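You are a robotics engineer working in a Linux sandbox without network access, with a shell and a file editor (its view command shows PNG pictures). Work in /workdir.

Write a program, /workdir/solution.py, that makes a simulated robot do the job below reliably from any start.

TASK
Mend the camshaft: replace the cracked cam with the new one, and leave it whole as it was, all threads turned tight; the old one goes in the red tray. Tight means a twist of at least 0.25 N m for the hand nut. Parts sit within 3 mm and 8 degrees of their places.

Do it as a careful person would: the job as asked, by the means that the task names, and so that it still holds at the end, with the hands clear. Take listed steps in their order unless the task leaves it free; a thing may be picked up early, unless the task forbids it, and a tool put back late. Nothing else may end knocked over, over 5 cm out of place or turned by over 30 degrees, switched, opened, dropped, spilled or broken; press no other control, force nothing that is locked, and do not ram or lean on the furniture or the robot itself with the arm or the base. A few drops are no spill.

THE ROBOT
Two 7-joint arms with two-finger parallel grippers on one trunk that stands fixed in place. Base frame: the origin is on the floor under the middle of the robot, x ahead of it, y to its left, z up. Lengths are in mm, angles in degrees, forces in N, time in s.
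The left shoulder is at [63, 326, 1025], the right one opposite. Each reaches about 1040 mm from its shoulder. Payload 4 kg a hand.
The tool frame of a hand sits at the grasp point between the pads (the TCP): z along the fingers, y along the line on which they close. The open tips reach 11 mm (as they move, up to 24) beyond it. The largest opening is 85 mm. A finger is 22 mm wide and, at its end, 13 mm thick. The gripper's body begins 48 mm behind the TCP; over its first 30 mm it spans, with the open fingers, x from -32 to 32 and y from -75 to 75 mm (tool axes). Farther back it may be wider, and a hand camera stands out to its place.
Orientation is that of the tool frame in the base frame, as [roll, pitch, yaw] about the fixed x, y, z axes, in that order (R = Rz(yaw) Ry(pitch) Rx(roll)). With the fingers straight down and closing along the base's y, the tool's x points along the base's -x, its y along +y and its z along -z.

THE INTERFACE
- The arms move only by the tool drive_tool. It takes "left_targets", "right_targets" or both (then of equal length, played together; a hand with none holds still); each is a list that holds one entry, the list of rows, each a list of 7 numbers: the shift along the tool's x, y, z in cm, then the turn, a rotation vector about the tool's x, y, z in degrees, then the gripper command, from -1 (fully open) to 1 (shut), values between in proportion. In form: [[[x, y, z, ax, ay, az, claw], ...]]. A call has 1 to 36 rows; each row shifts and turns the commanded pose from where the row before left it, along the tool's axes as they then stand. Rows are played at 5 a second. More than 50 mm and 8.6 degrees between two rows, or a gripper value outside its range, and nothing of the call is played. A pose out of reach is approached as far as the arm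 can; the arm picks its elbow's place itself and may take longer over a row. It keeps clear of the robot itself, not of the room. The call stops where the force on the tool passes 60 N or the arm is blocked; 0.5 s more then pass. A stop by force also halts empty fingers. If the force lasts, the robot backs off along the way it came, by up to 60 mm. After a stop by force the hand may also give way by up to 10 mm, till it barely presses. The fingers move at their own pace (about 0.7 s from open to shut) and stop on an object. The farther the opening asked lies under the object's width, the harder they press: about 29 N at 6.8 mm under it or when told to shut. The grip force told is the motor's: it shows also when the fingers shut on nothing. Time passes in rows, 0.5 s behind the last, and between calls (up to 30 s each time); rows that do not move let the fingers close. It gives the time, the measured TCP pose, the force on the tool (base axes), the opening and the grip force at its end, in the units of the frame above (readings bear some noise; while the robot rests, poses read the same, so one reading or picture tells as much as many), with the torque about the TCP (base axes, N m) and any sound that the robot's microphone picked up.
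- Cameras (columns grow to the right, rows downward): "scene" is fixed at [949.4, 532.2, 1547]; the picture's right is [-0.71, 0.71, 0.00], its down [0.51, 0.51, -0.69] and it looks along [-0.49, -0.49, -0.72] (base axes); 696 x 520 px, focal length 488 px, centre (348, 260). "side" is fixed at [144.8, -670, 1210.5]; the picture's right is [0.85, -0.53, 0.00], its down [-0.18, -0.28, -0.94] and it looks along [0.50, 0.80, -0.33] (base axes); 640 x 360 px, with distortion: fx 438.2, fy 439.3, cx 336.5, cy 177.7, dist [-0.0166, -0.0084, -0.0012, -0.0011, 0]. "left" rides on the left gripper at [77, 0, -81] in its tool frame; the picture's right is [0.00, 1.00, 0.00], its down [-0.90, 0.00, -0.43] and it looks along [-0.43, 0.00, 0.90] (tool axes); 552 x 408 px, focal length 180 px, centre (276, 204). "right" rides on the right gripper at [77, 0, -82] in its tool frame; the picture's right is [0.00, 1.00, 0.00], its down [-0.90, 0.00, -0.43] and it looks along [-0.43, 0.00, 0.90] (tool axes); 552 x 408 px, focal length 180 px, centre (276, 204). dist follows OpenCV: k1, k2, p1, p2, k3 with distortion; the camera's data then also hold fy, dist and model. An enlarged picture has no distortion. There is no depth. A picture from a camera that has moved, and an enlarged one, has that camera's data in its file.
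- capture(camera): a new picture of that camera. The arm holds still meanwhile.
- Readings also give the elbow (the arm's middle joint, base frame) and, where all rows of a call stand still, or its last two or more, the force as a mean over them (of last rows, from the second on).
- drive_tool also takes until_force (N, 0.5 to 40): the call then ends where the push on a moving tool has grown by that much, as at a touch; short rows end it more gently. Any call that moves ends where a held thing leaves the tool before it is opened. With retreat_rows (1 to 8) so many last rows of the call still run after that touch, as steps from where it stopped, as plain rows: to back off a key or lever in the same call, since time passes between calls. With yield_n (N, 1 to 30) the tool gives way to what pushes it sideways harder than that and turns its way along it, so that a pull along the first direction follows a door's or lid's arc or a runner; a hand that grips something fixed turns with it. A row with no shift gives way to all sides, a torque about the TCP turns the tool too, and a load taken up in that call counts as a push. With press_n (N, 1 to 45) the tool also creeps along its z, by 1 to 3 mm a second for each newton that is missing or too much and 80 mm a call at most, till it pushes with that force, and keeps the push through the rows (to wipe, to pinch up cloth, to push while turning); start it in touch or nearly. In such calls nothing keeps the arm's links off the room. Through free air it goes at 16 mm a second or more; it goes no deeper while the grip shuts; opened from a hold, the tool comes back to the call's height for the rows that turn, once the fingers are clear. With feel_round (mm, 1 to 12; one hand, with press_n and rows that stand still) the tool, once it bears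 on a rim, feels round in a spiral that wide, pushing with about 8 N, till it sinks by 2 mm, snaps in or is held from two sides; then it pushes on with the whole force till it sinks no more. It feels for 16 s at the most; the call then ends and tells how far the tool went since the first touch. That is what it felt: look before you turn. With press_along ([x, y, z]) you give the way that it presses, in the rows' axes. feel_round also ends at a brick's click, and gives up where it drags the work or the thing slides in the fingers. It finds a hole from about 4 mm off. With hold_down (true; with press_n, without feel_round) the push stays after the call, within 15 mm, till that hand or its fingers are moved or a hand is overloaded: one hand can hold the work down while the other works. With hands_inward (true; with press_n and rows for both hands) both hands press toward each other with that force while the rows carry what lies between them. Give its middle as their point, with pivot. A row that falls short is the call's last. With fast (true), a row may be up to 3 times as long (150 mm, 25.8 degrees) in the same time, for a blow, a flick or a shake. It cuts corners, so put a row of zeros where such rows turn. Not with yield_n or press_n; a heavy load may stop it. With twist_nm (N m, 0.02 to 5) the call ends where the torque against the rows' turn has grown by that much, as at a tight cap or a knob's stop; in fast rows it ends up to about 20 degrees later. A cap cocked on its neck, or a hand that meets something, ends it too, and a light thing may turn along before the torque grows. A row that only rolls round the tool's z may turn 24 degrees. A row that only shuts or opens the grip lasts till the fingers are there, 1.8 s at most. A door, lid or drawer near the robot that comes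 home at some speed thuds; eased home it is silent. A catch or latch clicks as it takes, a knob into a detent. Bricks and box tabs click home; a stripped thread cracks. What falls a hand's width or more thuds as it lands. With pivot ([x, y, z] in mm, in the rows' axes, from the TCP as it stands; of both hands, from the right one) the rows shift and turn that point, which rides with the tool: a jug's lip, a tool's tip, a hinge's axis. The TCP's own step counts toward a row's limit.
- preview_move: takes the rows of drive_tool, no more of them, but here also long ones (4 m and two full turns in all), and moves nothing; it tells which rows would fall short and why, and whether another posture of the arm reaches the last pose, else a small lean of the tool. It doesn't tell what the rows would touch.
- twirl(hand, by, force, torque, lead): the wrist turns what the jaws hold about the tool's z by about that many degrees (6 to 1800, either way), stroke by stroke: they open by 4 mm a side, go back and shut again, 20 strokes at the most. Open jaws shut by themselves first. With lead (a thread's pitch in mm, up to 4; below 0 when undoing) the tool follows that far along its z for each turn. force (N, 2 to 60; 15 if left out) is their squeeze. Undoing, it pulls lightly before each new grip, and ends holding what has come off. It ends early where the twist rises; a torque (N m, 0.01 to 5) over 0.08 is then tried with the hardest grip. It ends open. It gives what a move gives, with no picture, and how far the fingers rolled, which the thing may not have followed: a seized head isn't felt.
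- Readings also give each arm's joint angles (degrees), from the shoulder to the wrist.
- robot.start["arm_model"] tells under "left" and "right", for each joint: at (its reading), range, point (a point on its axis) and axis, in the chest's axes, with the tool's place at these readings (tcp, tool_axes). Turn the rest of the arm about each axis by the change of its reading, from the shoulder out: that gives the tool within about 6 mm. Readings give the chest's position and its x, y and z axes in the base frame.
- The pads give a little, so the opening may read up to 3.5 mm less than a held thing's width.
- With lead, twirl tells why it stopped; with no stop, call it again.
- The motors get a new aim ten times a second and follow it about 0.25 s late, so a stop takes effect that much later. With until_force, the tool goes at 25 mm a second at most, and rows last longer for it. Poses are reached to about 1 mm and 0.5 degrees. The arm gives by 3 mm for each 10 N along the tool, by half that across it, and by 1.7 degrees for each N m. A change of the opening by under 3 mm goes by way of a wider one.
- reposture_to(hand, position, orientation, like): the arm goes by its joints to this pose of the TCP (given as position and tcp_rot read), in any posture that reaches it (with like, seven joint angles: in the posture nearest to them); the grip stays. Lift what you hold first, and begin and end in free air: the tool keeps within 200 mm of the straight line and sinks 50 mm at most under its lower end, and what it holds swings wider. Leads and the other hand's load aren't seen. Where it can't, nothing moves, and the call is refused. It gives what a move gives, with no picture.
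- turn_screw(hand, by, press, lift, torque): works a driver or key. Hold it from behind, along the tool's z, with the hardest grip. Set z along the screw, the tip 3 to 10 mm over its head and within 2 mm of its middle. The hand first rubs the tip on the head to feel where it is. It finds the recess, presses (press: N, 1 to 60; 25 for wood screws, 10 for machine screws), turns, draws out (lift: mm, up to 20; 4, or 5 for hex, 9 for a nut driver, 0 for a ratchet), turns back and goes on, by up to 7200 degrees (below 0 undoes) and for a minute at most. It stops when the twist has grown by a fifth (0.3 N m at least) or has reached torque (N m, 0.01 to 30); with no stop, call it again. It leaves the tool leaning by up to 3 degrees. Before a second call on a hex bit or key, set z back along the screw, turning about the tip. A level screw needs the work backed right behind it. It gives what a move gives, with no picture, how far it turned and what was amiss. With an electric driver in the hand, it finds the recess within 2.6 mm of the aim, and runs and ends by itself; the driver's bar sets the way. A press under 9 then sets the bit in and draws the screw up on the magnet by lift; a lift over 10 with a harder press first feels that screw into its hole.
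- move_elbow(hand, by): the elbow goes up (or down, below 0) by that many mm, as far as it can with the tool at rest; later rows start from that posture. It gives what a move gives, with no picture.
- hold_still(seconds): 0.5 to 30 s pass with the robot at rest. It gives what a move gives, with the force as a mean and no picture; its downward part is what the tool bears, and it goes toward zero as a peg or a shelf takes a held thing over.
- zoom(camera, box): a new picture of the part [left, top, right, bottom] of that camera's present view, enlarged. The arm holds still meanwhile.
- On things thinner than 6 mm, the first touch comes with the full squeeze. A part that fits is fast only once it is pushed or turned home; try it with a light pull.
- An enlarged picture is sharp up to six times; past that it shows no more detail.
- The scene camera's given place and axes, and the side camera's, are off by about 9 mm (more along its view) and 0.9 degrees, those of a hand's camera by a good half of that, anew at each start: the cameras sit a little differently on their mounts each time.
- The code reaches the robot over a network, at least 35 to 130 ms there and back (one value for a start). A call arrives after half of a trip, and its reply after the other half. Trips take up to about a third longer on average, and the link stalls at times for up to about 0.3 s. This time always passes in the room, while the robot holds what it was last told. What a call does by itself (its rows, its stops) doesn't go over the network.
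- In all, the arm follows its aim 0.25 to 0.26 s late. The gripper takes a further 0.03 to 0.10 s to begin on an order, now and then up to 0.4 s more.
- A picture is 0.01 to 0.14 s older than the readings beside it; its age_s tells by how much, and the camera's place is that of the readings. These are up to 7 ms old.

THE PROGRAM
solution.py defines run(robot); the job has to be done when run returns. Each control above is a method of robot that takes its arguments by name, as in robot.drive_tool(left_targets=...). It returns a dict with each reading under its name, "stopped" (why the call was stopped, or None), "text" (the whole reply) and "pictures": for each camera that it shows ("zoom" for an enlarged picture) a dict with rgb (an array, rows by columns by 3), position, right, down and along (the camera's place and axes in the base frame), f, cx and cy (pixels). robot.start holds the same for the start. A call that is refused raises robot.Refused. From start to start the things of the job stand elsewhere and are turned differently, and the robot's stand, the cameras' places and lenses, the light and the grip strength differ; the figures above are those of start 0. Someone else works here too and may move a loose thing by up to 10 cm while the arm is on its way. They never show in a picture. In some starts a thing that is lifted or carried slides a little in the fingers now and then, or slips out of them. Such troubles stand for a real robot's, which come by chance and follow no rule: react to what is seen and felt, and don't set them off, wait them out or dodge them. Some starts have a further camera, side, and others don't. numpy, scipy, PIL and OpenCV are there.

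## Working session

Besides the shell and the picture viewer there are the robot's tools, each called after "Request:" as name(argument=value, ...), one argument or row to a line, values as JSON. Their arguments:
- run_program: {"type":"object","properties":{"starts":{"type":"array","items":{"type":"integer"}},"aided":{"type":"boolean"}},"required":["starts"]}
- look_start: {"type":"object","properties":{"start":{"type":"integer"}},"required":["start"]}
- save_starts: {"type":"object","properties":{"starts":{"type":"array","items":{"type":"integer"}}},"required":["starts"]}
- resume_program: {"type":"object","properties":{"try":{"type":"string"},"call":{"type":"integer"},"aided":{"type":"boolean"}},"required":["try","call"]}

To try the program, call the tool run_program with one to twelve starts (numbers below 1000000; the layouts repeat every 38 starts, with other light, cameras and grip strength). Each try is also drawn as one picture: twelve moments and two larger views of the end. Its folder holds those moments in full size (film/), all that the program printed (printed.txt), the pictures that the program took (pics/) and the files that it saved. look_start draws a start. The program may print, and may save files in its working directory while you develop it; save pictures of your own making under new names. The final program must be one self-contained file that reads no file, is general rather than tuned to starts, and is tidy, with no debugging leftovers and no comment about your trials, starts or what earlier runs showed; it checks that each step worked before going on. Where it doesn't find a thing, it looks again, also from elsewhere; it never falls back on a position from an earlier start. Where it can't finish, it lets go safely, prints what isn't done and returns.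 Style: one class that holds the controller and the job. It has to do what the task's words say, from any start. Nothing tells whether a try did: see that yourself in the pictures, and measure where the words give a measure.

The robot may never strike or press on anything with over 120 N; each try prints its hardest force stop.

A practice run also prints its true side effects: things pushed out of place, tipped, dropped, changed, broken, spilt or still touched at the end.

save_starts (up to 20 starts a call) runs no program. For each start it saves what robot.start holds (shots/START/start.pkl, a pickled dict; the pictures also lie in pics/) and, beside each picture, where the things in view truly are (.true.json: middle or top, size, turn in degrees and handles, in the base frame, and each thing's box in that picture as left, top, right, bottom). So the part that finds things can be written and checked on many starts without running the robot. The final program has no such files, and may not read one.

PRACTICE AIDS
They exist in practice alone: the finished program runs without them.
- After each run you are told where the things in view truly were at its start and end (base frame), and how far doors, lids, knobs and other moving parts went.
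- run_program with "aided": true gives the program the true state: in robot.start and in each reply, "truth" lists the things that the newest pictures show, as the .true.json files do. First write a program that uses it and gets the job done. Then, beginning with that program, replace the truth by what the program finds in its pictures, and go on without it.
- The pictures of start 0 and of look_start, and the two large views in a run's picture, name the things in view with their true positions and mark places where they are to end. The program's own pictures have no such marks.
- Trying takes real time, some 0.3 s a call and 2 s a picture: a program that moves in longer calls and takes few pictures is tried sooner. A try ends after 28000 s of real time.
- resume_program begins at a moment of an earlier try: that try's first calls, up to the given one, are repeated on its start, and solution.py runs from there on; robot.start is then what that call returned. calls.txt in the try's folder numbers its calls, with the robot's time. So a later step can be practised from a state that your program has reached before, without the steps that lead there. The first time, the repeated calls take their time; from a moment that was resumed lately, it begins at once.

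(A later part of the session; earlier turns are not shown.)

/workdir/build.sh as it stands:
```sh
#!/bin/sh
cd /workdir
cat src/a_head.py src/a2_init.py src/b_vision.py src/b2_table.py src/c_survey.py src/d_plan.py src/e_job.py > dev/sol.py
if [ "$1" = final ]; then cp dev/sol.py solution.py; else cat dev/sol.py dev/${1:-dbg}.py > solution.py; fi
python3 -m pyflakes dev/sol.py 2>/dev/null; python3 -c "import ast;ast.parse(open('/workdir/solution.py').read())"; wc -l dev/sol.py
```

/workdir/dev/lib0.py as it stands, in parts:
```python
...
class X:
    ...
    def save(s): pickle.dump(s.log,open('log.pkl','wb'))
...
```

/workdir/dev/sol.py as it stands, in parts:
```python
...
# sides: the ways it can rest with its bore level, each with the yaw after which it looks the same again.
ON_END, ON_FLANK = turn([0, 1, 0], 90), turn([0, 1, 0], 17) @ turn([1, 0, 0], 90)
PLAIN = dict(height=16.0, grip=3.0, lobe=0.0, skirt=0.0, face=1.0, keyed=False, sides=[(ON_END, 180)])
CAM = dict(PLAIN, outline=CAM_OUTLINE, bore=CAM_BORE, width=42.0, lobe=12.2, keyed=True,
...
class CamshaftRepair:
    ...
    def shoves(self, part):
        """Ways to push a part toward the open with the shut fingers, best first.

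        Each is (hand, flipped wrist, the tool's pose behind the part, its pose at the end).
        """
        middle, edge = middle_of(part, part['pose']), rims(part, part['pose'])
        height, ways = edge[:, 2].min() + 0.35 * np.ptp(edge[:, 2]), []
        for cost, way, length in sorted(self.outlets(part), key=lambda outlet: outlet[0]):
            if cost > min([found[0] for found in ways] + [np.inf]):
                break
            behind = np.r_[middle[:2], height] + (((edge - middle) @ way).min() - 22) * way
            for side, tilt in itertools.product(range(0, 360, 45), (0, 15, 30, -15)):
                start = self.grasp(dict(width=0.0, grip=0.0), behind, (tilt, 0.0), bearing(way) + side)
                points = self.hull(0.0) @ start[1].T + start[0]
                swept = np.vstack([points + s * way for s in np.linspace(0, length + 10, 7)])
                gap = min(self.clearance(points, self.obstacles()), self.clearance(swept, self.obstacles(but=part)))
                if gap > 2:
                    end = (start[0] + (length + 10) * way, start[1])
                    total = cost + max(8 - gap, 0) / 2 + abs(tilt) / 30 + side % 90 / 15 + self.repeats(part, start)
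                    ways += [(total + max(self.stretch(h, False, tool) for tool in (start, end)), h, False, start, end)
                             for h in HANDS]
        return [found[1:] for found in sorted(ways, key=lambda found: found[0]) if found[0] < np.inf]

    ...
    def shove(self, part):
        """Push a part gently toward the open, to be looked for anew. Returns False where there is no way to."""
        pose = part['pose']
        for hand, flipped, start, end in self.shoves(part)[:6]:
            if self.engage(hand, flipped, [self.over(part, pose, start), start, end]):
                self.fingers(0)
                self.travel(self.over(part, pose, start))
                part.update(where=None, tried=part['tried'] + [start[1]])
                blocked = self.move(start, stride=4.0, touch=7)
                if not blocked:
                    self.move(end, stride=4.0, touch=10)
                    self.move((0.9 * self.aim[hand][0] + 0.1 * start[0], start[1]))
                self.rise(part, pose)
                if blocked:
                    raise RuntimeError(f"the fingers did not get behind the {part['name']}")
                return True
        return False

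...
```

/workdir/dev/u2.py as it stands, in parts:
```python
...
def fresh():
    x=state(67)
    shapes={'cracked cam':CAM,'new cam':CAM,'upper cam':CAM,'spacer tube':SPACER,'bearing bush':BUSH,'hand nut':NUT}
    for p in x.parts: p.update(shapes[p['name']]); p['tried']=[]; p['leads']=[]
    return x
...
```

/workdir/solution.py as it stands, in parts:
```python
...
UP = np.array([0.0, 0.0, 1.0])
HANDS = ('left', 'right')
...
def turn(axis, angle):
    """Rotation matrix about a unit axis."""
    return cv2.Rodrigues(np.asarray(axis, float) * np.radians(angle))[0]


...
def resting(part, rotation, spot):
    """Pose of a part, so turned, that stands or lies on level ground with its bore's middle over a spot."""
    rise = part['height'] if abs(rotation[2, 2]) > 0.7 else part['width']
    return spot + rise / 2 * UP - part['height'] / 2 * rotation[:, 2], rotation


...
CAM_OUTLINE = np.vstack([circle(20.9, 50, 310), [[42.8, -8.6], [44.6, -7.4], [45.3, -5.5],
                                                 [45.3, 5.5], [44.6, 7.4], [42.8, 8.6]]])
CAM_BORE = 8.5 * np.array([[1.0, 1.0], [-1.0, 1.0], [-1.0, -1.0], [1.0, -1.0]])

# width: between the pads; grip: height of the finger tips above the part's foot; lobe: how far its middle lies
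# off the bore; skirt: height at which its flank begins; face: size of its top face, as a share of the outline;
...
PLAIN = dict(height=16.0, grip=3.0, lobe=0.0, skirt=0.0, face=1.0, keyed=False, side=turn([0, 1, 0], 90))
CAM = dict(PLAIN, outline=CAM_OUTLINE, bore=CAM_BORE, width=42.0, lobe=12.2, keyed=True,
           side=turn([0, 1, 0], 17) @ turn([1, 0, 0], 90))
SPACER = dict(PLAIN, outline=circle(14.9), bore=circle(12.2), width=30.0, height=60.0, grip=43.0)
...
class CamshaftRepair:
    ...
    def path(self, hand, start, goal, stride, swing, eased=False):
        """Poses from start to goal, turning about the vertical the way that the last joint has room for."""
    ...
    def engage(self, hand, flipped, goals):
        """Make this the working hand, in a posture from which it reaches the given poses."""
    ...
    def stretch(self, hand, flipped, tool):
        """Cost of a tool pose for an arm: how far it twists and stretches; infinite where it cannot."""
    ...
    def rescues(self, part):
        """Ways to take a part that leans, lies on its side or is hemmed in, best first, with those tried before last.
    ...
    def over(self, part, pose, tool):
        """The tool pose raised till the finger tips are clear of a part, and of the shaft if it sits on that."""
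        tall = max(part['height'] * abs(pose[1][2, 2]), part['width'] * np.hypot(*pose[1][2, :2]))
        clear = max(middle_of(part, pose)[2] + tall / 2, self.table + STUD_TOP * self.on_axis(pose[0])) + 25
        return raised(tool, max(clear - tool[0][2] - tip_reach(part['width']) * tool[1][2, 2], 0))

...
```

View /workdir/runs/040_start160/film.png

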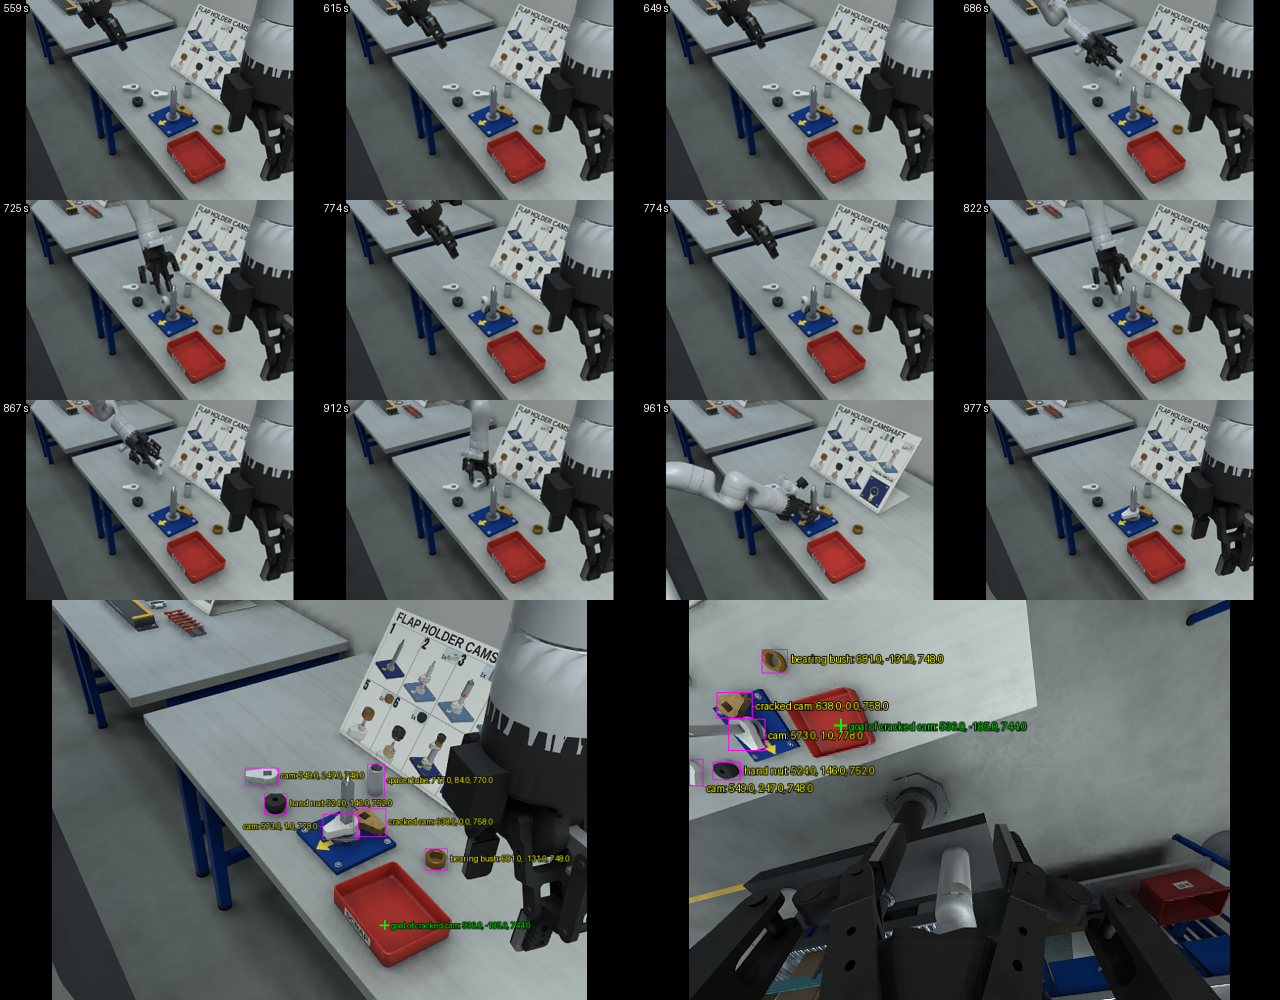

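```bash
cd /workdir && python3 - <<'E'
import glob
def anysub(a,b):
    hits=[f for f in glob.glob('src/*.py') if a in open(f).read()]
    assert len(hits)==1,(a,hits); s=open(hits[0]).read(); assert s.count(a)==1; open(hits[0],'w').write(s.replace(a,b))
anysub("""        \"\"\"Ways to push a part toward the open with the shut fingers, best first.

        Each is (hand, flipped wrist, the tool's pose behind the part, its pose at the end).
        \"\"\"
""","""        \"\"\"Ways to push a part toward the open with the shut fingers, best first, as (hand, first pose, last pose).\"\"\"
""")
anysub("""                    ways += [(total + max(self.stretch(h, False, tool) for tool in (start, end)), h, False, start, end)
                             for h in HANDS]
""","""                    ways += [(total + max(self.stretch(h, False, tool) for tool in (start, end)), h, start, end)
                             for h in HANDS]
""")
anysub("""        for hand, flipped, start, end in self.shoves(part)[:6]:
            if self.engage(hand, flipped, [self.over(part, pose, start), start, end]):
""","""        for hand, start, end in self.shoves(part)[:6]:
            if self.engage(hand, False, [self.over(part, pose, start), start, end]):
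""")
anysub("""CAM = dict(PLAIN, outline=CAM_OUTLINE, bore=CAM_BORE, width=42.0, lobe=12.2, keyed=True,
           sides=[(ON_FLANK, 360), (ON_END, 180)])""","""CAM = dict(PLAIN, outline=CAM_OUTLINE, bore=CAM_BORE, width=42.0, lobe=12.2, keyed=True,
           sides=[(ON_FLANK, 360), (ON_END, 180)])""")
anysub("""ON_END, ON_FLANK = turn([0, 1, 0], 90), turn([0, 1, 0], 17) @ turn([1, 0, 0], 90)
""","")
anysub("""CAM_BORE = 8.5 * np.array([[1.0, 1.0], [-1.0, 1.0], [-1.0, -1.0], [1.0, -1.0]])
""","""CAM_BORE = 8.5 * np.array([[1.0, 1.0], [-1.0, 1.0], [-1.0, -1.0], [1.0, -1.0]])
ON_END, ON_FLANK = turn([0, 1, 0], 90), turn([0, 1, 0], 17) @ turn([1, 0, 0], 90)
""")
s=open('src/b_vision.py').read()
if not s.startswith('\n'): open('src/b_vision.py','w').write('\n'+s)
E
./build.sh final; awk 'length>120' solution.py; grep -n -B2 "# -------" solution.py | head -40; diff dev/final_034.py solution.py; cp solution.py dev/final_041.py
cat > dev/u6.py <<'E'
import sys; sys.path.insert(0,'dev')
from u2 import *
x=fresh(); p=x.cracked
print(len(x.shoves(p)))
for part,rot,spot in ((x.bush,turn(UP,0),[44,10,8]),(x.nut,turn(UP,90)@ON_END,[48,0,8]),(x.spacer,turn(UP,90)@ON_END,[42,0,8]),(x.spare,turn(UP,0),[100,300,0])):
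    x=fresh(); x.cracked.update(where='tray',pose=(x.tray[0]+4*UP,np.eye(3))); part=[q for q in x.parts if q['name']==part['name']][0]
    part.update(where='astray',pose=resting(part,rot,x.base+np.array(spot,float)))
    t=time.time(); R=x.rescues(part); W=x.shoves(part)
    print(part['name'],len(R),len(W),W and (W[0][0],W[0][1][0]-x.base,W[0][2][0]-W[0][1][0]),round(time.time()-t))
E
timeout 200 python3 dev/u6.py
```

```text
1636 dev/sol.py
199-        return self.seat_of(part) if part['where'] == 'shaft' else part['pose']
200-
201:    # ------------------------------------------------------------------ arms
--
391-        return self.in_reach(hand, self.route(goals[0]) + goals[1:])
392-
393:    # ------------------------------------------------------------------ keeping clear
--
481-        self.follow(hand, [p for a, b in zip(stops, stops[1:]) for p in self.path(hand, a, b, 40.0, 8.0, eased=True)])
482-
483:    # ------------------------------------------------------------------ pictures
--
545-        return np.dstack([xx - yy, 2 * xy]) / (xx + yy + (4 * noise) ** 2)[..., None]
546-
547:    # ------------------------------------------------------------------ fitting a part to a picture
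--
692-        return firm if firm[1] > slid[1] - 0.05 else slid
693-
694:    # ------------------------------------------------------------------ finding the fixture and the tray
--
1031-        raise RuntimeError('the red tray is nowhere to be seen')
1032-
1033:    # ------------------------------------------------------------------ planning
--
1279-        return [found[1:] for found in sorted(ways, key=lambda found: found[0]) if found[0] < np.inf]
1280-
1281:    # ------------------------------------------------------------------ handling a part
--
1447-        raise RuntimeError(f"the {part['name']} does not go down to its seat")
1448-
1449:    # ------------------------------------------------------------------ the hand nut
--
1491-            raise RuntimeError('the hand nut did not come tight on its seat')
1492-
1493:    # ------------------------------------------------------------------ the job
91,92c91,92
<     rise = part['height'] if abs(rotation[2, 2]) > 0.7 else part['width']
<     return spot + rise / 2 * UP - part['height'] / 2 * rotation[:, 2], rotation
---
>     rise = part['height'] / 2 if abs(rotation[2, 2]) > 0.7 else -(part['outline'] @ rotation[2, :2]).min()
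>     return spot + rise * UP - part['height'] / 2 * rotation[:, 2], rotation
137a138
> ON_END, ON_FLANK = turn([0, 1, 0], 90), turn([0, 1, 0], 17) @ turn([1, 0, 0], 90)
141,142c142,143
< # side: how it is turned when it lies on its side.
< PLAIN = dict(height=16.0, grip=3.0, lobe=0.0, skirt=0.0, face=1.0, keyed=False, side=turn([0, 1, 0], 90))
---
> # sides: the ways it can rest with its bore level, each with the yaw after which it looks the same again.
> PLAIN = dict(height=16.0, grip=3.0, lobe=0.0, skirt=0.0, face=1.0, keyed=False, sides=[(ON_END, 180)])
144c145
<            side=turn([0, 1, 0], 17) @ turn([1, 0, 0], 90))
---
>            sides=[(ON_FLANK, 360), (ON_END, 180)])
147c148,149
< NUT = dict(PLAIN, outline=circle(20.7), bore=circle(5.25), width=42.0, height=24.0, grip=8.0, skirt=8.4, face=0.98)
---
> NUT = dict(PLAIN, outline=circle(20.7), bore=circle(5.25), width=42.0, height=24.0, grip=8.0, skirt=8.4, face=0.98,
>            sides=[(ON_END, 360)])
335,336c337,338
<             self.call('reposture_to', hand=hand, position=(goal[0] - self.offset(hand)).tolist(),
<                       orientation=angles.tolist(), **like)
---
>             reply = self.call('reposture_to', hand=hand, position=(goal[0] - self.offset(hand)).tolist(),
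>                               orientation=angles.tolist(), **like)
339a342
>         self.check_hold(str(reply['stopped']))
478a482
> 
587c591
<         below = (self.table + STUD_TOP - points[:, 2]) / sight[:, 2]
---
>         below = np.minimum((self.table + STUD_TOP - points[:, 2]) / sight[:, 2], 1.0)
781,783c785,786
<         period = 360 if part['skirt'] or part['keyed'] else 180
<         stances = [[turn(UP, yaw) for yaw in (range(0, 360, 8) if part['keyed'] else [0])],
<                    [turn(UP, yaw) @ part['side'] for yaw in range(0, period, 10)]]
---
>         stances = [[turn(UP, yaw) for yaw in (range(0, 360, 8) if part['keyed'] else [0])]]
>         stances += [[turn(UP, yaw) @ side for yaw in range(0, period, 10)] for side, period in part['sides']]
939a943
>         Where the shaft hides a part whose pose is known, that pose stands.
941a946,947
>         if known and self.hidden(view, part, guess):
>             return guess, 0.5
952c958,963
<         return pose, quality * (self.has_colour(view, part, pose) and not self.taken(part, pose))
---
>         doubtful = self.hidden(view, part, pose) or self.taken(part, pose)
>         return pose, quality * (self.has_colour(view, part, pose) and not doubtful)
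> 
>     def hidden(self, view, part, pose):
>         """Whether the shaft hides much of a part that lies beside it."""
>         return not self.on_axis(pose[0]) and self.past_shaft(view, rims(part, pose)).mean() < 0.6
1185,1186c1196,1198
<         if lying and not part['keyed'] and not only:
<             foot, lengthwise = middle_of(part, pose) - part['width'] / 2 * UP, bearing(pose[1][:, 2])
---
>         if lying and not only and (not part['keyed'] or pose[1][2, 0] < -0.8):
>             foot = pose[0] + part['height'] / 2 * pose[1][:, 2] - part['width'] / 2 * UP
>             lengthwise = bearing(pose[1][:, 2])
1216c1228
<         It is stood up if the hand can do that, else laid on its side where it can be taken again.
---
>         It is set flat if the hand can do that, else on its side, or a cam on its nose, where it can be taken again.
1221c1233
<             tilt = 0.0
---
>             tilt = part['keyed'] * np.degrees(np.arctan2(-hold[1][0, 0], hold[1][2, 0]))
1234a1247,1280
>     def outlets(self, part):
>         """Level shifts that would slide a hemmed-in part toward the open, each as (cost, direction, length)."""
>         middle, edge = middle_of(part, part['pose']), rims(part, part['pose']) - 200 * UP
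>         steps, walls = ([p for p in self.obstacles(but=part) if p[0][2] > self.ground(middle) + z] for z in (1, 13))
>         snug = min(self.clearance(edge, steps, terrain=False), 3)
>         for angle, length in itertools.product(range(0, 360, 15), (35, 55, 75)):
>             way = heading(angle)
>             before, after = (min(self.beside(middle + s * way, wall) for wall in walls) for s in (0, length))
>             swept = np.vstack([edge + s * way for s in np.linspace(8, length, 8)])
>             scrape = max(snug - self.clearance(swept, steps, terrain=False), 0)
>             rolls = not part['keyed'] and 0.5 < abs(np.cross(part['pose'][1][:, 2], way)[2])
>             if min(after, 75) > before + 12 and scrape < 10 and self.charted(self.inland, swept).min() > 20:
>                 yield max(75 - after, 0) / 6 + length / 40 + scrape / 2 + 8 * rolls, way, length
> 
>     def shoves(self, part):
>         """Ways to push a part toward the open with the shut fingers, best first, as (hand, first pose, last pose)."""
>         middle, edge = middle_of(part, part['pose']), rims(part, part['pose'])
>         height, ways = edge[:, 2].min() + 0.35 * np.ptp(edge[:, 2]), []
>         for cost, way, length in sorted(self.outlets(part), key=lambda outlet: outlet[0]):
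>             if cost > min([found[0] for found in ways] + [np.inf]):
>                 break
>             behind = np.r_[middle[:2], height] + (((edge - middle) @ way).min() - 22) * way
>             for side, tilt in itertools.product(range(0, 360, 45), (0, 15, 30, -15)):
>                 start = self.grasp(dict(width=0.0, grip=0.0), behind, (tilt, 0.0), bearing(way) + side)
>                 points = self.hull(0.0) @ start[1].T + start[0]
>                 swept = np.vstack([points + s * way for s in np.linspace(0, length + 10, 7)])
>                 gap = min(self.clearance(points, self.obstacles()), self.clearance(swept, self.obstacles(but=part)))
>                 if gap > 2:
>                     end = (start[0] + (length + 10) * way, start[1])
>                     total = cost + max(8 - gap, 0) / 2 + abs(tilt) / 30 + side % 90 / 15 + self.repeats(part, start)
>                     ways += [(total + max(self.stretch(h, False, tool) for tool in (start, end)), h, start, end)
>                              for h in HANDS]
>         return [found[1:] for found in sorted(ways, key=lambda found: found[0]) if found[0] < np.inf]
> 
1298,1299c1344
<         tall = max(part['height'] * abs(pose[1][2, 2]), part['width'] * np.hypot(*pose[1][2, :2]))
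<         clear = max(middle_of(part, pose)[2] + tall / 2, self.table + STUD_TOP * self.on_axis(pose[0])) + 25
---
>         clear = max(rims(part, pose)[:, 2].max(), self.table + STUD_TOP * self.on_axis(pose[0])) + 25
1345c1390
<         elif foot[2] < self.table + 40:
---
>         elif rims(self.held, self.carried())[:, 2].min() < self.table + 40:
1467a1513,1530
>     def shove(self, part):
>         """Push a part gently toward the open, to be looked for anew. Returns False where there is no way to."""
>         pose = part['pose']
>         for hand, start, end in self.shoves(part)[:6]:
>             if self.engage(hand, False, [self.over(part, pose, start), start, end]):
>                 self.fingers(0)
>                 self.travel(self.over(part, pose, start))
>                 part.update(where=None, tried=part['tried'] + [start[1]])
>                 blocked = self.move(start, stride=4.0, touch=7)
>                 if not blocked:
>                     self.move(end, stride=4.0, touch=10)
>                     self.move((0.9 * self.aim[hand][0] + 0.1 * start[0], start[1]))
>                 self.rise(part, pose)
>                 if blocked:
>                     raise RuntimeError(f"the fingers did not get behind the {part['name']}")
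>                 return True
>         return False
> 
1469c1532,1537
<         """Pick up a part that lies awkwardly or, where no grasp is free, a neighbour that hems it in."""
---
>         """Pick up a part that lies awkwardly or, where no grasp is free, a neighbour that hems it in.
> 
>         Failing that, or after every three grasps in vain, the part is pushed to another place.
>         """
>         if len(part['tried']) % 4 == 3 and self.shove(part):
>             return True
1478a1547,1548
>         if self.shove(part):
>             return True
7
bearing bush 4 1 ('left', array([36.3, 49. , 39.6]), array([ 11.6, -43.5,   0. ])) 22
hand nut 0 27 ('left', array([37.9, 37.5, 46.7]), array([ 11.6, -43.5,   0. ])) 16
spacer tube 2 0 [] 22
new cam 28 0 [] 2
```

Request:
run_program(
  starts=[168,169,170,171,172,173,174,175,176,177,178,179],
)

```text
start 168: the program ran to its end; ended at 986 s after 276 calls; force stops 0; side effects: none; picture: runs/041_start168/film.png
truly, at the start (base frame, mm): cam middle [572.0, 122.0, 748.0], turned -172.0 degrees; spacer tube middle [485.0, -50.0, 816.0], turned -90.0 degrees; cam middle [473.0, -50.0, 854.0], turned -90.0 degrees; bearing bush middle [485.0, -50.0, 870.0], turned -90.0 degrees; hand nut middle [485.0, -50.0, 890.0], turned -90.0 degrees; cracked cam middle [473.0, -50.0, 778.0], turned -90.0 degrees; worn tray top [564.0, -351.0, 744.0], turned -54.0 degrees; red tray middle [564.0, -351.0, 757.0], turned -54.0 degrees
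truly, at the end (base frame, mm): cam middle [473.0, -50.0, 778.0], turned -90.0 degrees; spacer tube middle [485.0, -50.0, 816.0], turned -89.0 degrees; cam middle [472.0, -50.0, 854.0], turned -90.0 degrees; bearing bush middle [485.0, -51.0, 870.0], turned -86.0 degrees; hand nut middle [485.0, -50.0, 890.0], turned 86.0 degrees; cracked cam middle [553.0, -350.0, 752.0], turned -90.0 degrees; worn tray top [564.0, -351.0, 744.0], turned -54.0 degrees; red tray middle [564.0, -351.0, 757.0], turned -54.0 degrees
Done: the new cam is in, the hand nut is tight and the cracked cam lies in the tray.

start 169: the program ran to its end; ended at 1034 s after 289 calls; force stops 0; side effects: none; picture: runs/041_start169/film.png
truly, at the start (base frame, mm): cam middle [660.0, 194.0, 748.0], turned 25.0 degrees; spacer tube middle [585.0, -50.0, 816.0], turned -90.0 degrees; cam middle [573.0, -50.0, 854.0], turned -90.0 degrees; bearing bush middle [585.0, -50.0, 870.0], turned -90.0 degrees; hand nut middle [585.0, -50.0, 890.0], turned -90.0 degrees; cracked cam middle [573.0, -50.0, 778.0], turned -90.0 degrees; worn tray top [537.0, -341.0, 744.0], turned -94.0 degrees; red tray middle [537.0, -341.0, 757.0], turned -94.0 degrees
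truly, at the end (base frame, mm): cam middle [573.0, -50.0, 778.0], turned -90.0 degrees; spacer tube middle [584.0, -50.0, 816.0], turned -86.0 degrees; cam middle [573.0, -50.0, 854.0], turned -90.0 degrees; bearing bush middle [585.0, -51.0, 870.0], turned -90.0 degrees; hand nut middle [585.0, -50.0, 890.0], turned 71.0 degrees; cracked cam middle [524.0, -341.0, 752.0], turned -100.0 degrees; worn tray top [537.0, -341.0, 744.0], turned -94.0 degrees; red tray middle [537.0, -341.0, 757.0], turned -94.0 degrees
Done: the new cam is in, the hand nut is tight and the cracked cam lies in the tray.

start 170: the program ran to its end; ended at 991 s after 279 calls; force stops 0; side effects: none; picture: runs/041_start170/film.png
truly, at the start (base frame, mm): cam middle [539.0, 145.0, 748.0], turned 81.0 degrees; spacer tube middle [585.0, -50.0, 816.0], turned -90.0 degrees; cam middle [573.0, -50.0, 854.0], turned -90.0 degrees; bearing bush middle [585.0, -50.0, 870.0], turned -90.0 degrees; hand nut middle [585.0, -50.0, 890.0], turned -90.0 degrees; cracked cam middle [573.0, -50.0, 778.0], turned -90.0 degrees; worn tray top [678.0, -255.0, 744.0], turned -113.0 degrees
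truly, at the end (base frame, mm): cam middle [573.0, -50.0, 778.0], turned -90.0 degrees; spacer tube middle [584.0, -50.0, 816.0], turned -89.0 degrees; cam middle [572.0, -49.0, 854.0], turned -90.0 degrees; bearing bush middle [585.0, -49.0, 870.0], turned -90.0 degrees; hand nut middle [585.0, -50.0, 890.0], turned 73.0 degrees; cracked cam middle [668.0, -256.0, 752.0], turned -80.0 degrees; worn tray top [678.0, -255.0, 744.0], turned -113.0 degrees
Done: the new cam is in, the hand nut is tight and the cracked cam lies in the tray.

start 171: the program ran to its end; ended at 1135 s after 306 calls; force stops 0; side effects: none; picture: runs/041_start171/film.png
truly, at the start (base frame, mm): cam middle [586.0, 269.0, 748.0], turned -158.0 degrees; spacer tube middle [635.0, 0.0, 816.0], turned -90.0 degrees; cam middle [623.0, 0.0, 854.0], turned -90.0 degrees; bearing bush middle [635.0, 0.0, 870.0], turned -90.0 degrees; hand nut middle [635.0, 0.0, 890.0], turned -90.0 degrees; cracked cam middle [623.0, 0.0, 778.0], turned -90.0 degrees; worn tray top [650.0, -269.0, 744.0], turned -94.0 degrees
truly, at the end (base frame, mm): cam middle [623.0, 0.0, 778.0], turned -90.0 degrees; spacer tube middle [635.0, 0.0, 816.0], turned -101.0 degrees; cam middle [622.0, 0.0, 854.0], turned -90.0 degrees; bearing bush middle [635.0, -1.0, 870.0], turned -89.0 degrees; hand nut middle [635.0, 0.0, 890.0], turned 51.0 degrees; cracked cam middle [640.0, -270.0, 752.0], turned -80.0 degrees; worn tray top [650.0, -269.0, 744.0], turned -94.0 degrees
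Setback: the cracked cam slipped out of the fingers
Done: the new cam is in, the hand nut is tight and the cracked cam lies in the tray.

start 172: the program ran to its end; ended at 985 s after 273 calls; force stops 0; side effects: none; picture: runs/041_start172/film.png
truly, at the start (base frame, mm): cam middle [519.0, -148.0, 748.0], turned 20.0 degrees; spacer tube middle [585.0, -50.0, 816.0], turned -90.0 degrees; cam middle [573.0, -50.0, 854.0], turned -90.0 degrees; bearing bush middle [585.0, -50.0, 870.0], turned -90.0 degrees; hand nut middle [585.0, -50.0, 890.0], turned -90.0 degrees; cracked cam middle [573.0, -50.0, 778.0], turned -90.0 degrees; worn tray top [624.0, -305.0, 744.0], turned -56.0 degrees
truly, at the end (base frame, mm): cam middle [573.0, -50.0, 778.0], turned -89.0 degrees; spacer tube middle [585.0, -50.0, 816.0], turned -91.0 degrees; cam middle [572.0, -50.0, 854.0], turned -90.0 degrees; bearing bush middle [586.0, -50.0, 870.0], turned -90.0 degrees; hand nut middle [585.0, -50.0, 890.0], turned 70.0 degrees; cracked cam middle [613.0, -306.0, 752.0], turned -90.0 degrees; worn tray top [624.0, -305.0, 744.0], turned -56.0 degrees
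Done: the new cam is in, the hand nut is tight and the cracked cam lies in the tray.

start 173: the program ran to its end; ended at 1005 s after 271 calls; force stops 0; side effects: none; picture: runs/041_start173/film.png
truly, at the start (base frame, mm): cam middle [605.0, 94.0, 748.0], turned -155.0 degrees; spacer tube middle [585.0, -100.0, 816.0], turned -90.0 degrees; cam middle [573.0, -100.0, 854.0], turned -90.0 degrees; bearing bush middle [585.0, -100.0, 870.0], turned -90.0 degrees; hand nut middle [585.0, -100.0, 890.0], turned -90.0 degrees; cracked cam middle [573.0, -100.0, 778.0], turned -90.0 degrees; worn tray top [713.0, -358.0, 744.0], turned -117.0 degrees
truly, at the end (base frame, mm): cam middle [573.0, -100.0, 778.0], turned -89.0 degrees; spacer tube middle [585.0, -100.0, 816.0], turned -89.0 degrees; cam middle [573.0, -100.0, 854.0], turned -90.0 degrees; bearing bush middle [585.0, -100.0, 870.0], turned -88.0 degrees; hand nut middle [585.0, -100.0, 890.0], turned 73.0 degrees; cracked cam middle [700.0, -356.0, 752.0], turned -90.0 degrees; worn tray top [713.0, -358.0, 744.0], turned -117.0 degrees
Done: the new cam is in, the hand nut is tight and the cracked cam lies in the tray.

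start 174: the program ran to its end; ended at 1006 s after 280 calls; force stops 0; side effects: none; picture: runs/041_start174/film.png
truly, at the start (base frame, mm): cam middle [601.0, 163.0, 748.0], turned -126.0 degrees; spacer tube middle [585.0, 0.0, 816.0], turned -90.0 degrees; cam middle [573.0, 0.0, 854.0], turned -90.0 degrees; bearing bush middle [585.0, 0.0, 870.0], turned -90.0 degrees; hand nut middle [585.0, 0.0, 890.0], turned -90.0 degrees; cracked cam middle [573.0, 0.0, 778.0], turned -90.0 degrees; worn tray top [542.0, -328.0, 744.0], turned -70.0 degrees; red tray middle [542.0, -328.0, 757.0], turned -70.0 degrees
truly, at the end (base frame, mm): cam middle [573.0, 0.0, 778.0], turned -89.0 degrees; spacer tube middle [584.0, 0.0, 816.0], turned -91.0 degrees; cam middle [573.0, 1.0, 854.0], turned -90.0 degrees; bearing bush middle [584.0, 0.0, 870.0], turned -91.0 degrees; hand nut middle [585.0, 0.0, 890.0], turned 66.0 degrees; cracked cam middle [531.0, -327.0, 752.0], turned -90.0 degrees; worn tray top [542.0, -328.0, 744.0], turned -70.0 degrees; red tray middle [542.0, -328.0, 757.0], turned -70.0 degrees
Done: the new cam is in, the hand nut is tight and the cracked cam lies in the tray.

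start 175: the program ran to its end; ended at 1211 s after 338 calls; force stops 0; side effects: none; picture: runs/041_start175/film.png
truly, at the start (base frame, mm): cam middle [604.0, 125.0, 748.0], turned 139.0 degrees; spacer tube middle [635.0, 0.0, 816.0], turned -90.0 degrees; cam middle [623.0, 0.0, 854.0], turned -90.0 degrees; bearing bush middle [635.0, 0.0, 870.0], turned -90.0 degrees; hand nut middle [635.0, 0.0, 890.0], turned -90.0 degrees; cracked cam middle [623.0, 0.0, 778.0], turned -90.0 degrees; worn tray top [737.0, -193.0, 744.0], turned -101.0 degrees
truly, at the end (base frame, mm): cam middle [623.0, 0.0, 778.0], turned 90.0 degrees; spacer tube middle [634.0, 0.0, 816.0], turned -89.0 degrees; cam middle [623.0, 1.0, 854.0], turned -91.0 degrees; bearing bush middle [635.0, 0.0, 870.0], turned -90.0 degrees; hand nut middle [635.0, 0.0, 890.0], turned 44.0 degrees; cracked cam middle [727.0, -194.0, 752.0], turned -80.0 degrees; worn tray top [737.0, -193.0, 744.0], turned -101.0 degrees
Setback: the new cam slipped out of the fingers
Done: the new cam is in, the hand nut is tight and the cracked cam lies in the tray.

start 176: the program ran to its end; ended at 1043 s after 294 calls; force stops 0; side effects: none; picture: runs/041_start176/film.png
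truly, at the start (base frame, mm): cam middle [566.0, 189.0, 748.0], turned 79.0 degrees; spacer tube middle [585.0, -50.0, 816.0], turned -90.0 degrees; cam middle [573.0, -50.0, 854.0], turned -90.0 degrees; bearing bush middle [585.0, -50.0, 870.0], turned -90.0 degrees; hand nut middle [585.0, -50.0, 890.0], turned -90.0 degrees; cracked cam middle [573.0, -50.0, 778.0], turned -90.0 degrees; worn tray top [528.0, -246.0, 744.0], turned -81.0 degrees; red tray middle [528.0, -246.0, 757.0], turned -81.0 degrees
truly, at the end (base frame, mm): cam middle [573.0, -50.0, 778.0], turned -89.0 degrees; spacer tube middle [585.0, -50.0, 816.0], turned -85.0 degrees; cam middle [573.0, -49.0, 854.0], turned -90.0 degrees; bearing bush middle [585.0, -50.0, 870.0], turned -89.0 degrees; hand nut middle [585.0, -50.0, 890.0], turned 178.0 degrees; cracked cam middle [520.0, -238.0, 752.0], turned -130.0 degrees; worn tray top [528.0, -246.0, 744.0], turned -81.0 degrees
Setback: the hand nut slipped out of the fingers
Setback: the bearing bush slipped out of the fingers
Done: the new cam is in, the hand nut is tight and the cracked cam lies in the tray.

start 177: the program ran to its end; ended at 1321 s after 392 calls; force stops 0; side effects: none; picture: runs/041_start177/film.png
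truly, at the start (base frame, mm): cam middle [537.0, 249.0, 748.0], turned -62.0 degrees; spacer tube middle [585.0, 100.0, 816.0], turned -90.0 degrees; cam middle [573.0, 100.0, 854.0], turned -90.0 degrees; bearing bush middle [585.0, 100.0, 870.0], turned -90.0 degrees; hand nut middle [585.0, 100.0, 890.0], turned -90.0 degrees; cracked cam middle [573.0, 100.0, 778.0], turned -90.0 degrees; worn tray top [616.0, -172.0, 744.0], turned -63.0 degrees
truly, at the end (base frame, mm): cam middle [573.0, 100.0, 778.0], turned 90.0 degrees; spacer tube middle [584.0, 100.0, 816.0], turned -88.0 degrees; cam middle [573.0, 100.0, 854.0], turned -90.0 degrees; bearing bush middle [584.0, 100.0, 870.0], turned -159.0 degrees; hand nut middle [585.0, 100.0, 890.0], turned 63.0 degrees; cracked cam middle [605.0, -172.0, 752.0], turned -110.0 degrees; worn tray top [616.0, -172.0, 744.0], turned -63.0 degrees
Setback: the bearing bush slipped out of the fingers
Setback: the cracked cam slipped out of the fingers
Setback: the new cam slipped out of the fingers
Setback: the new cam slipped out of the fingers
Setback: the bearing bush slipped out of the fingers
Done: the new cam is in, the hand nut is tight and the cracked cam lies in the tray.

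start 178: the program ran to its end; ended at 991 s after 267 calls; force stops 0; side effects: none; picture: runs/041_start178/film.png
truly, at the start (base frame, mm): cam middle [612.0, 193.0, 748.0], turned -127.0 degrees; spacer tube middle [585.0, 50.0, 816.0], turned -90.0 degrees; cam middle [573.0, 50.0, 854.0], turned -90.0 degrees; bearing bush middle [585.0, 50.0, 870.0], turned -90.0 degrees; hand nut middle [585.0, 50.0, 890.0], turned -90.0 degrees; cracked cam middle [573.0, 50.0, 778.0], turned -90.0 degrees; worn tray top [652.0, -162.0, 744.0], turned -58.0 degrees; red tray middle [652.0, -162.0, 757.0], turned -58.0 degrees
truly, at the end (base frame, mm): cam middle [573.0, 50.0, 778.0], turned -90.0 degrees; spacer tube middle [584.0, 50.0, 816.0], turned -91.0 degrees; cam middle [573.0, 50.0, 854.0], turned -90.0 degrees; bearing bush middle [585.0, 50.0, 870.0], turned -90.0 degrees; hand nut middle [585.0, 50.0, 890.0], turned 73.0 degrees; cracked cam middle [642.0, -158.0, 752.0], turned -110.0 degrees; worn tray top [652.0, -162.0, 744.0], turned -58.0 degrees
Done: the new cam is in, the hand nut is tight and the cracked cam lies in the tray.

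start 179: the program ran to its end; ended at 1147 s after 316 calls; force stops 0; side effects: none; picture: runs/041_start179/film.png
truly, at the start (base frame, mm): cam middle [705.0, 178.0, 748.0], turned -169.0 degrees; spacer tube middle [635.0, 50.0, 816.0], turned -90.0 degrees; cam middle [623.0, 50.0, 854.0], turned -90.0 degrees; bearing bush middle [635.0, 50.0, 870.0], turned -90.0 degrees; hand nut middle [635.0, 50.0, 890.0], turned -90.0 degrees; cracked cam middle [623.0, 50.0, 778.0], turned -90.0 degrees; worn tray top [610.0, -207.0, 744.0], turned -91.0 degrees
truly, at the end (base frame, mm): cam middle [623.0, 50.0, 778.0], turned -90.0 degrees; spacer tube middle [635.0, 50.0, 816.0], turned -84.0 degrees; cam middle [623.0, 50.0, 854.0], turned -90.0 degrees; bearing bush middle [635.0, 51.0, 870.0], turned -84.0 degrees; hand nut middle [635.0, 50.0, 890.0], turned 43.0 degrees; cracked cam middle [598.0, -208.0, 752.0], turned -79.0 degrees; worn tray top [610.0, -207.0, 744.0], turned -91.0 degrees
Setback: the cracked cam slipped out of the fingers
Done: the new cam is in, the hand nut is tight and the cracked cam lies in the tray.
```

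```bash
cd /workdir && cmp solution.py dev/final_041.py && python3 - <<'E'
from PIL import Image, ImageDraw
import glob,os
m=Image.new('RGB',(4*400,3*300))
for k,s in enumerate(range(168,180)):
    f=sorted(glob.glob(f'runs/041_start{s}/film/*.png'))[-1]
    i=Image.open(f).convert('RGB'); w,h=i.size
    i=i.crop((w*0.2,h*0.2,w*0.9,h*0.95)).resize((400,300)); ImageDraw.Draw(i).text((4,4),str(s),fill='yellow'); m.paste(i,((k%4)*400,(k//4)*300))
m.save('dev/ends.png')
fs=sorted(glob.glob('runs/041_start175/pics/*_zoom.png')); print(len(fs))
fs=fs[8:]
W,H=230,170
m=Image.new('RGB',(W*7,H*((len(fs)+6)//7)))
for k,f in enumerate(fs):
    i=Image.open(f).convert('RGB').resize((W,H)); ImageDraw.Draw(i).text((4,4),os.path.basename(f)[:3],fill='red'); m.paste(i,((k%7)*W,(k//7)*H))
m.save('dev/m175.png')
E
```

```text
51
```

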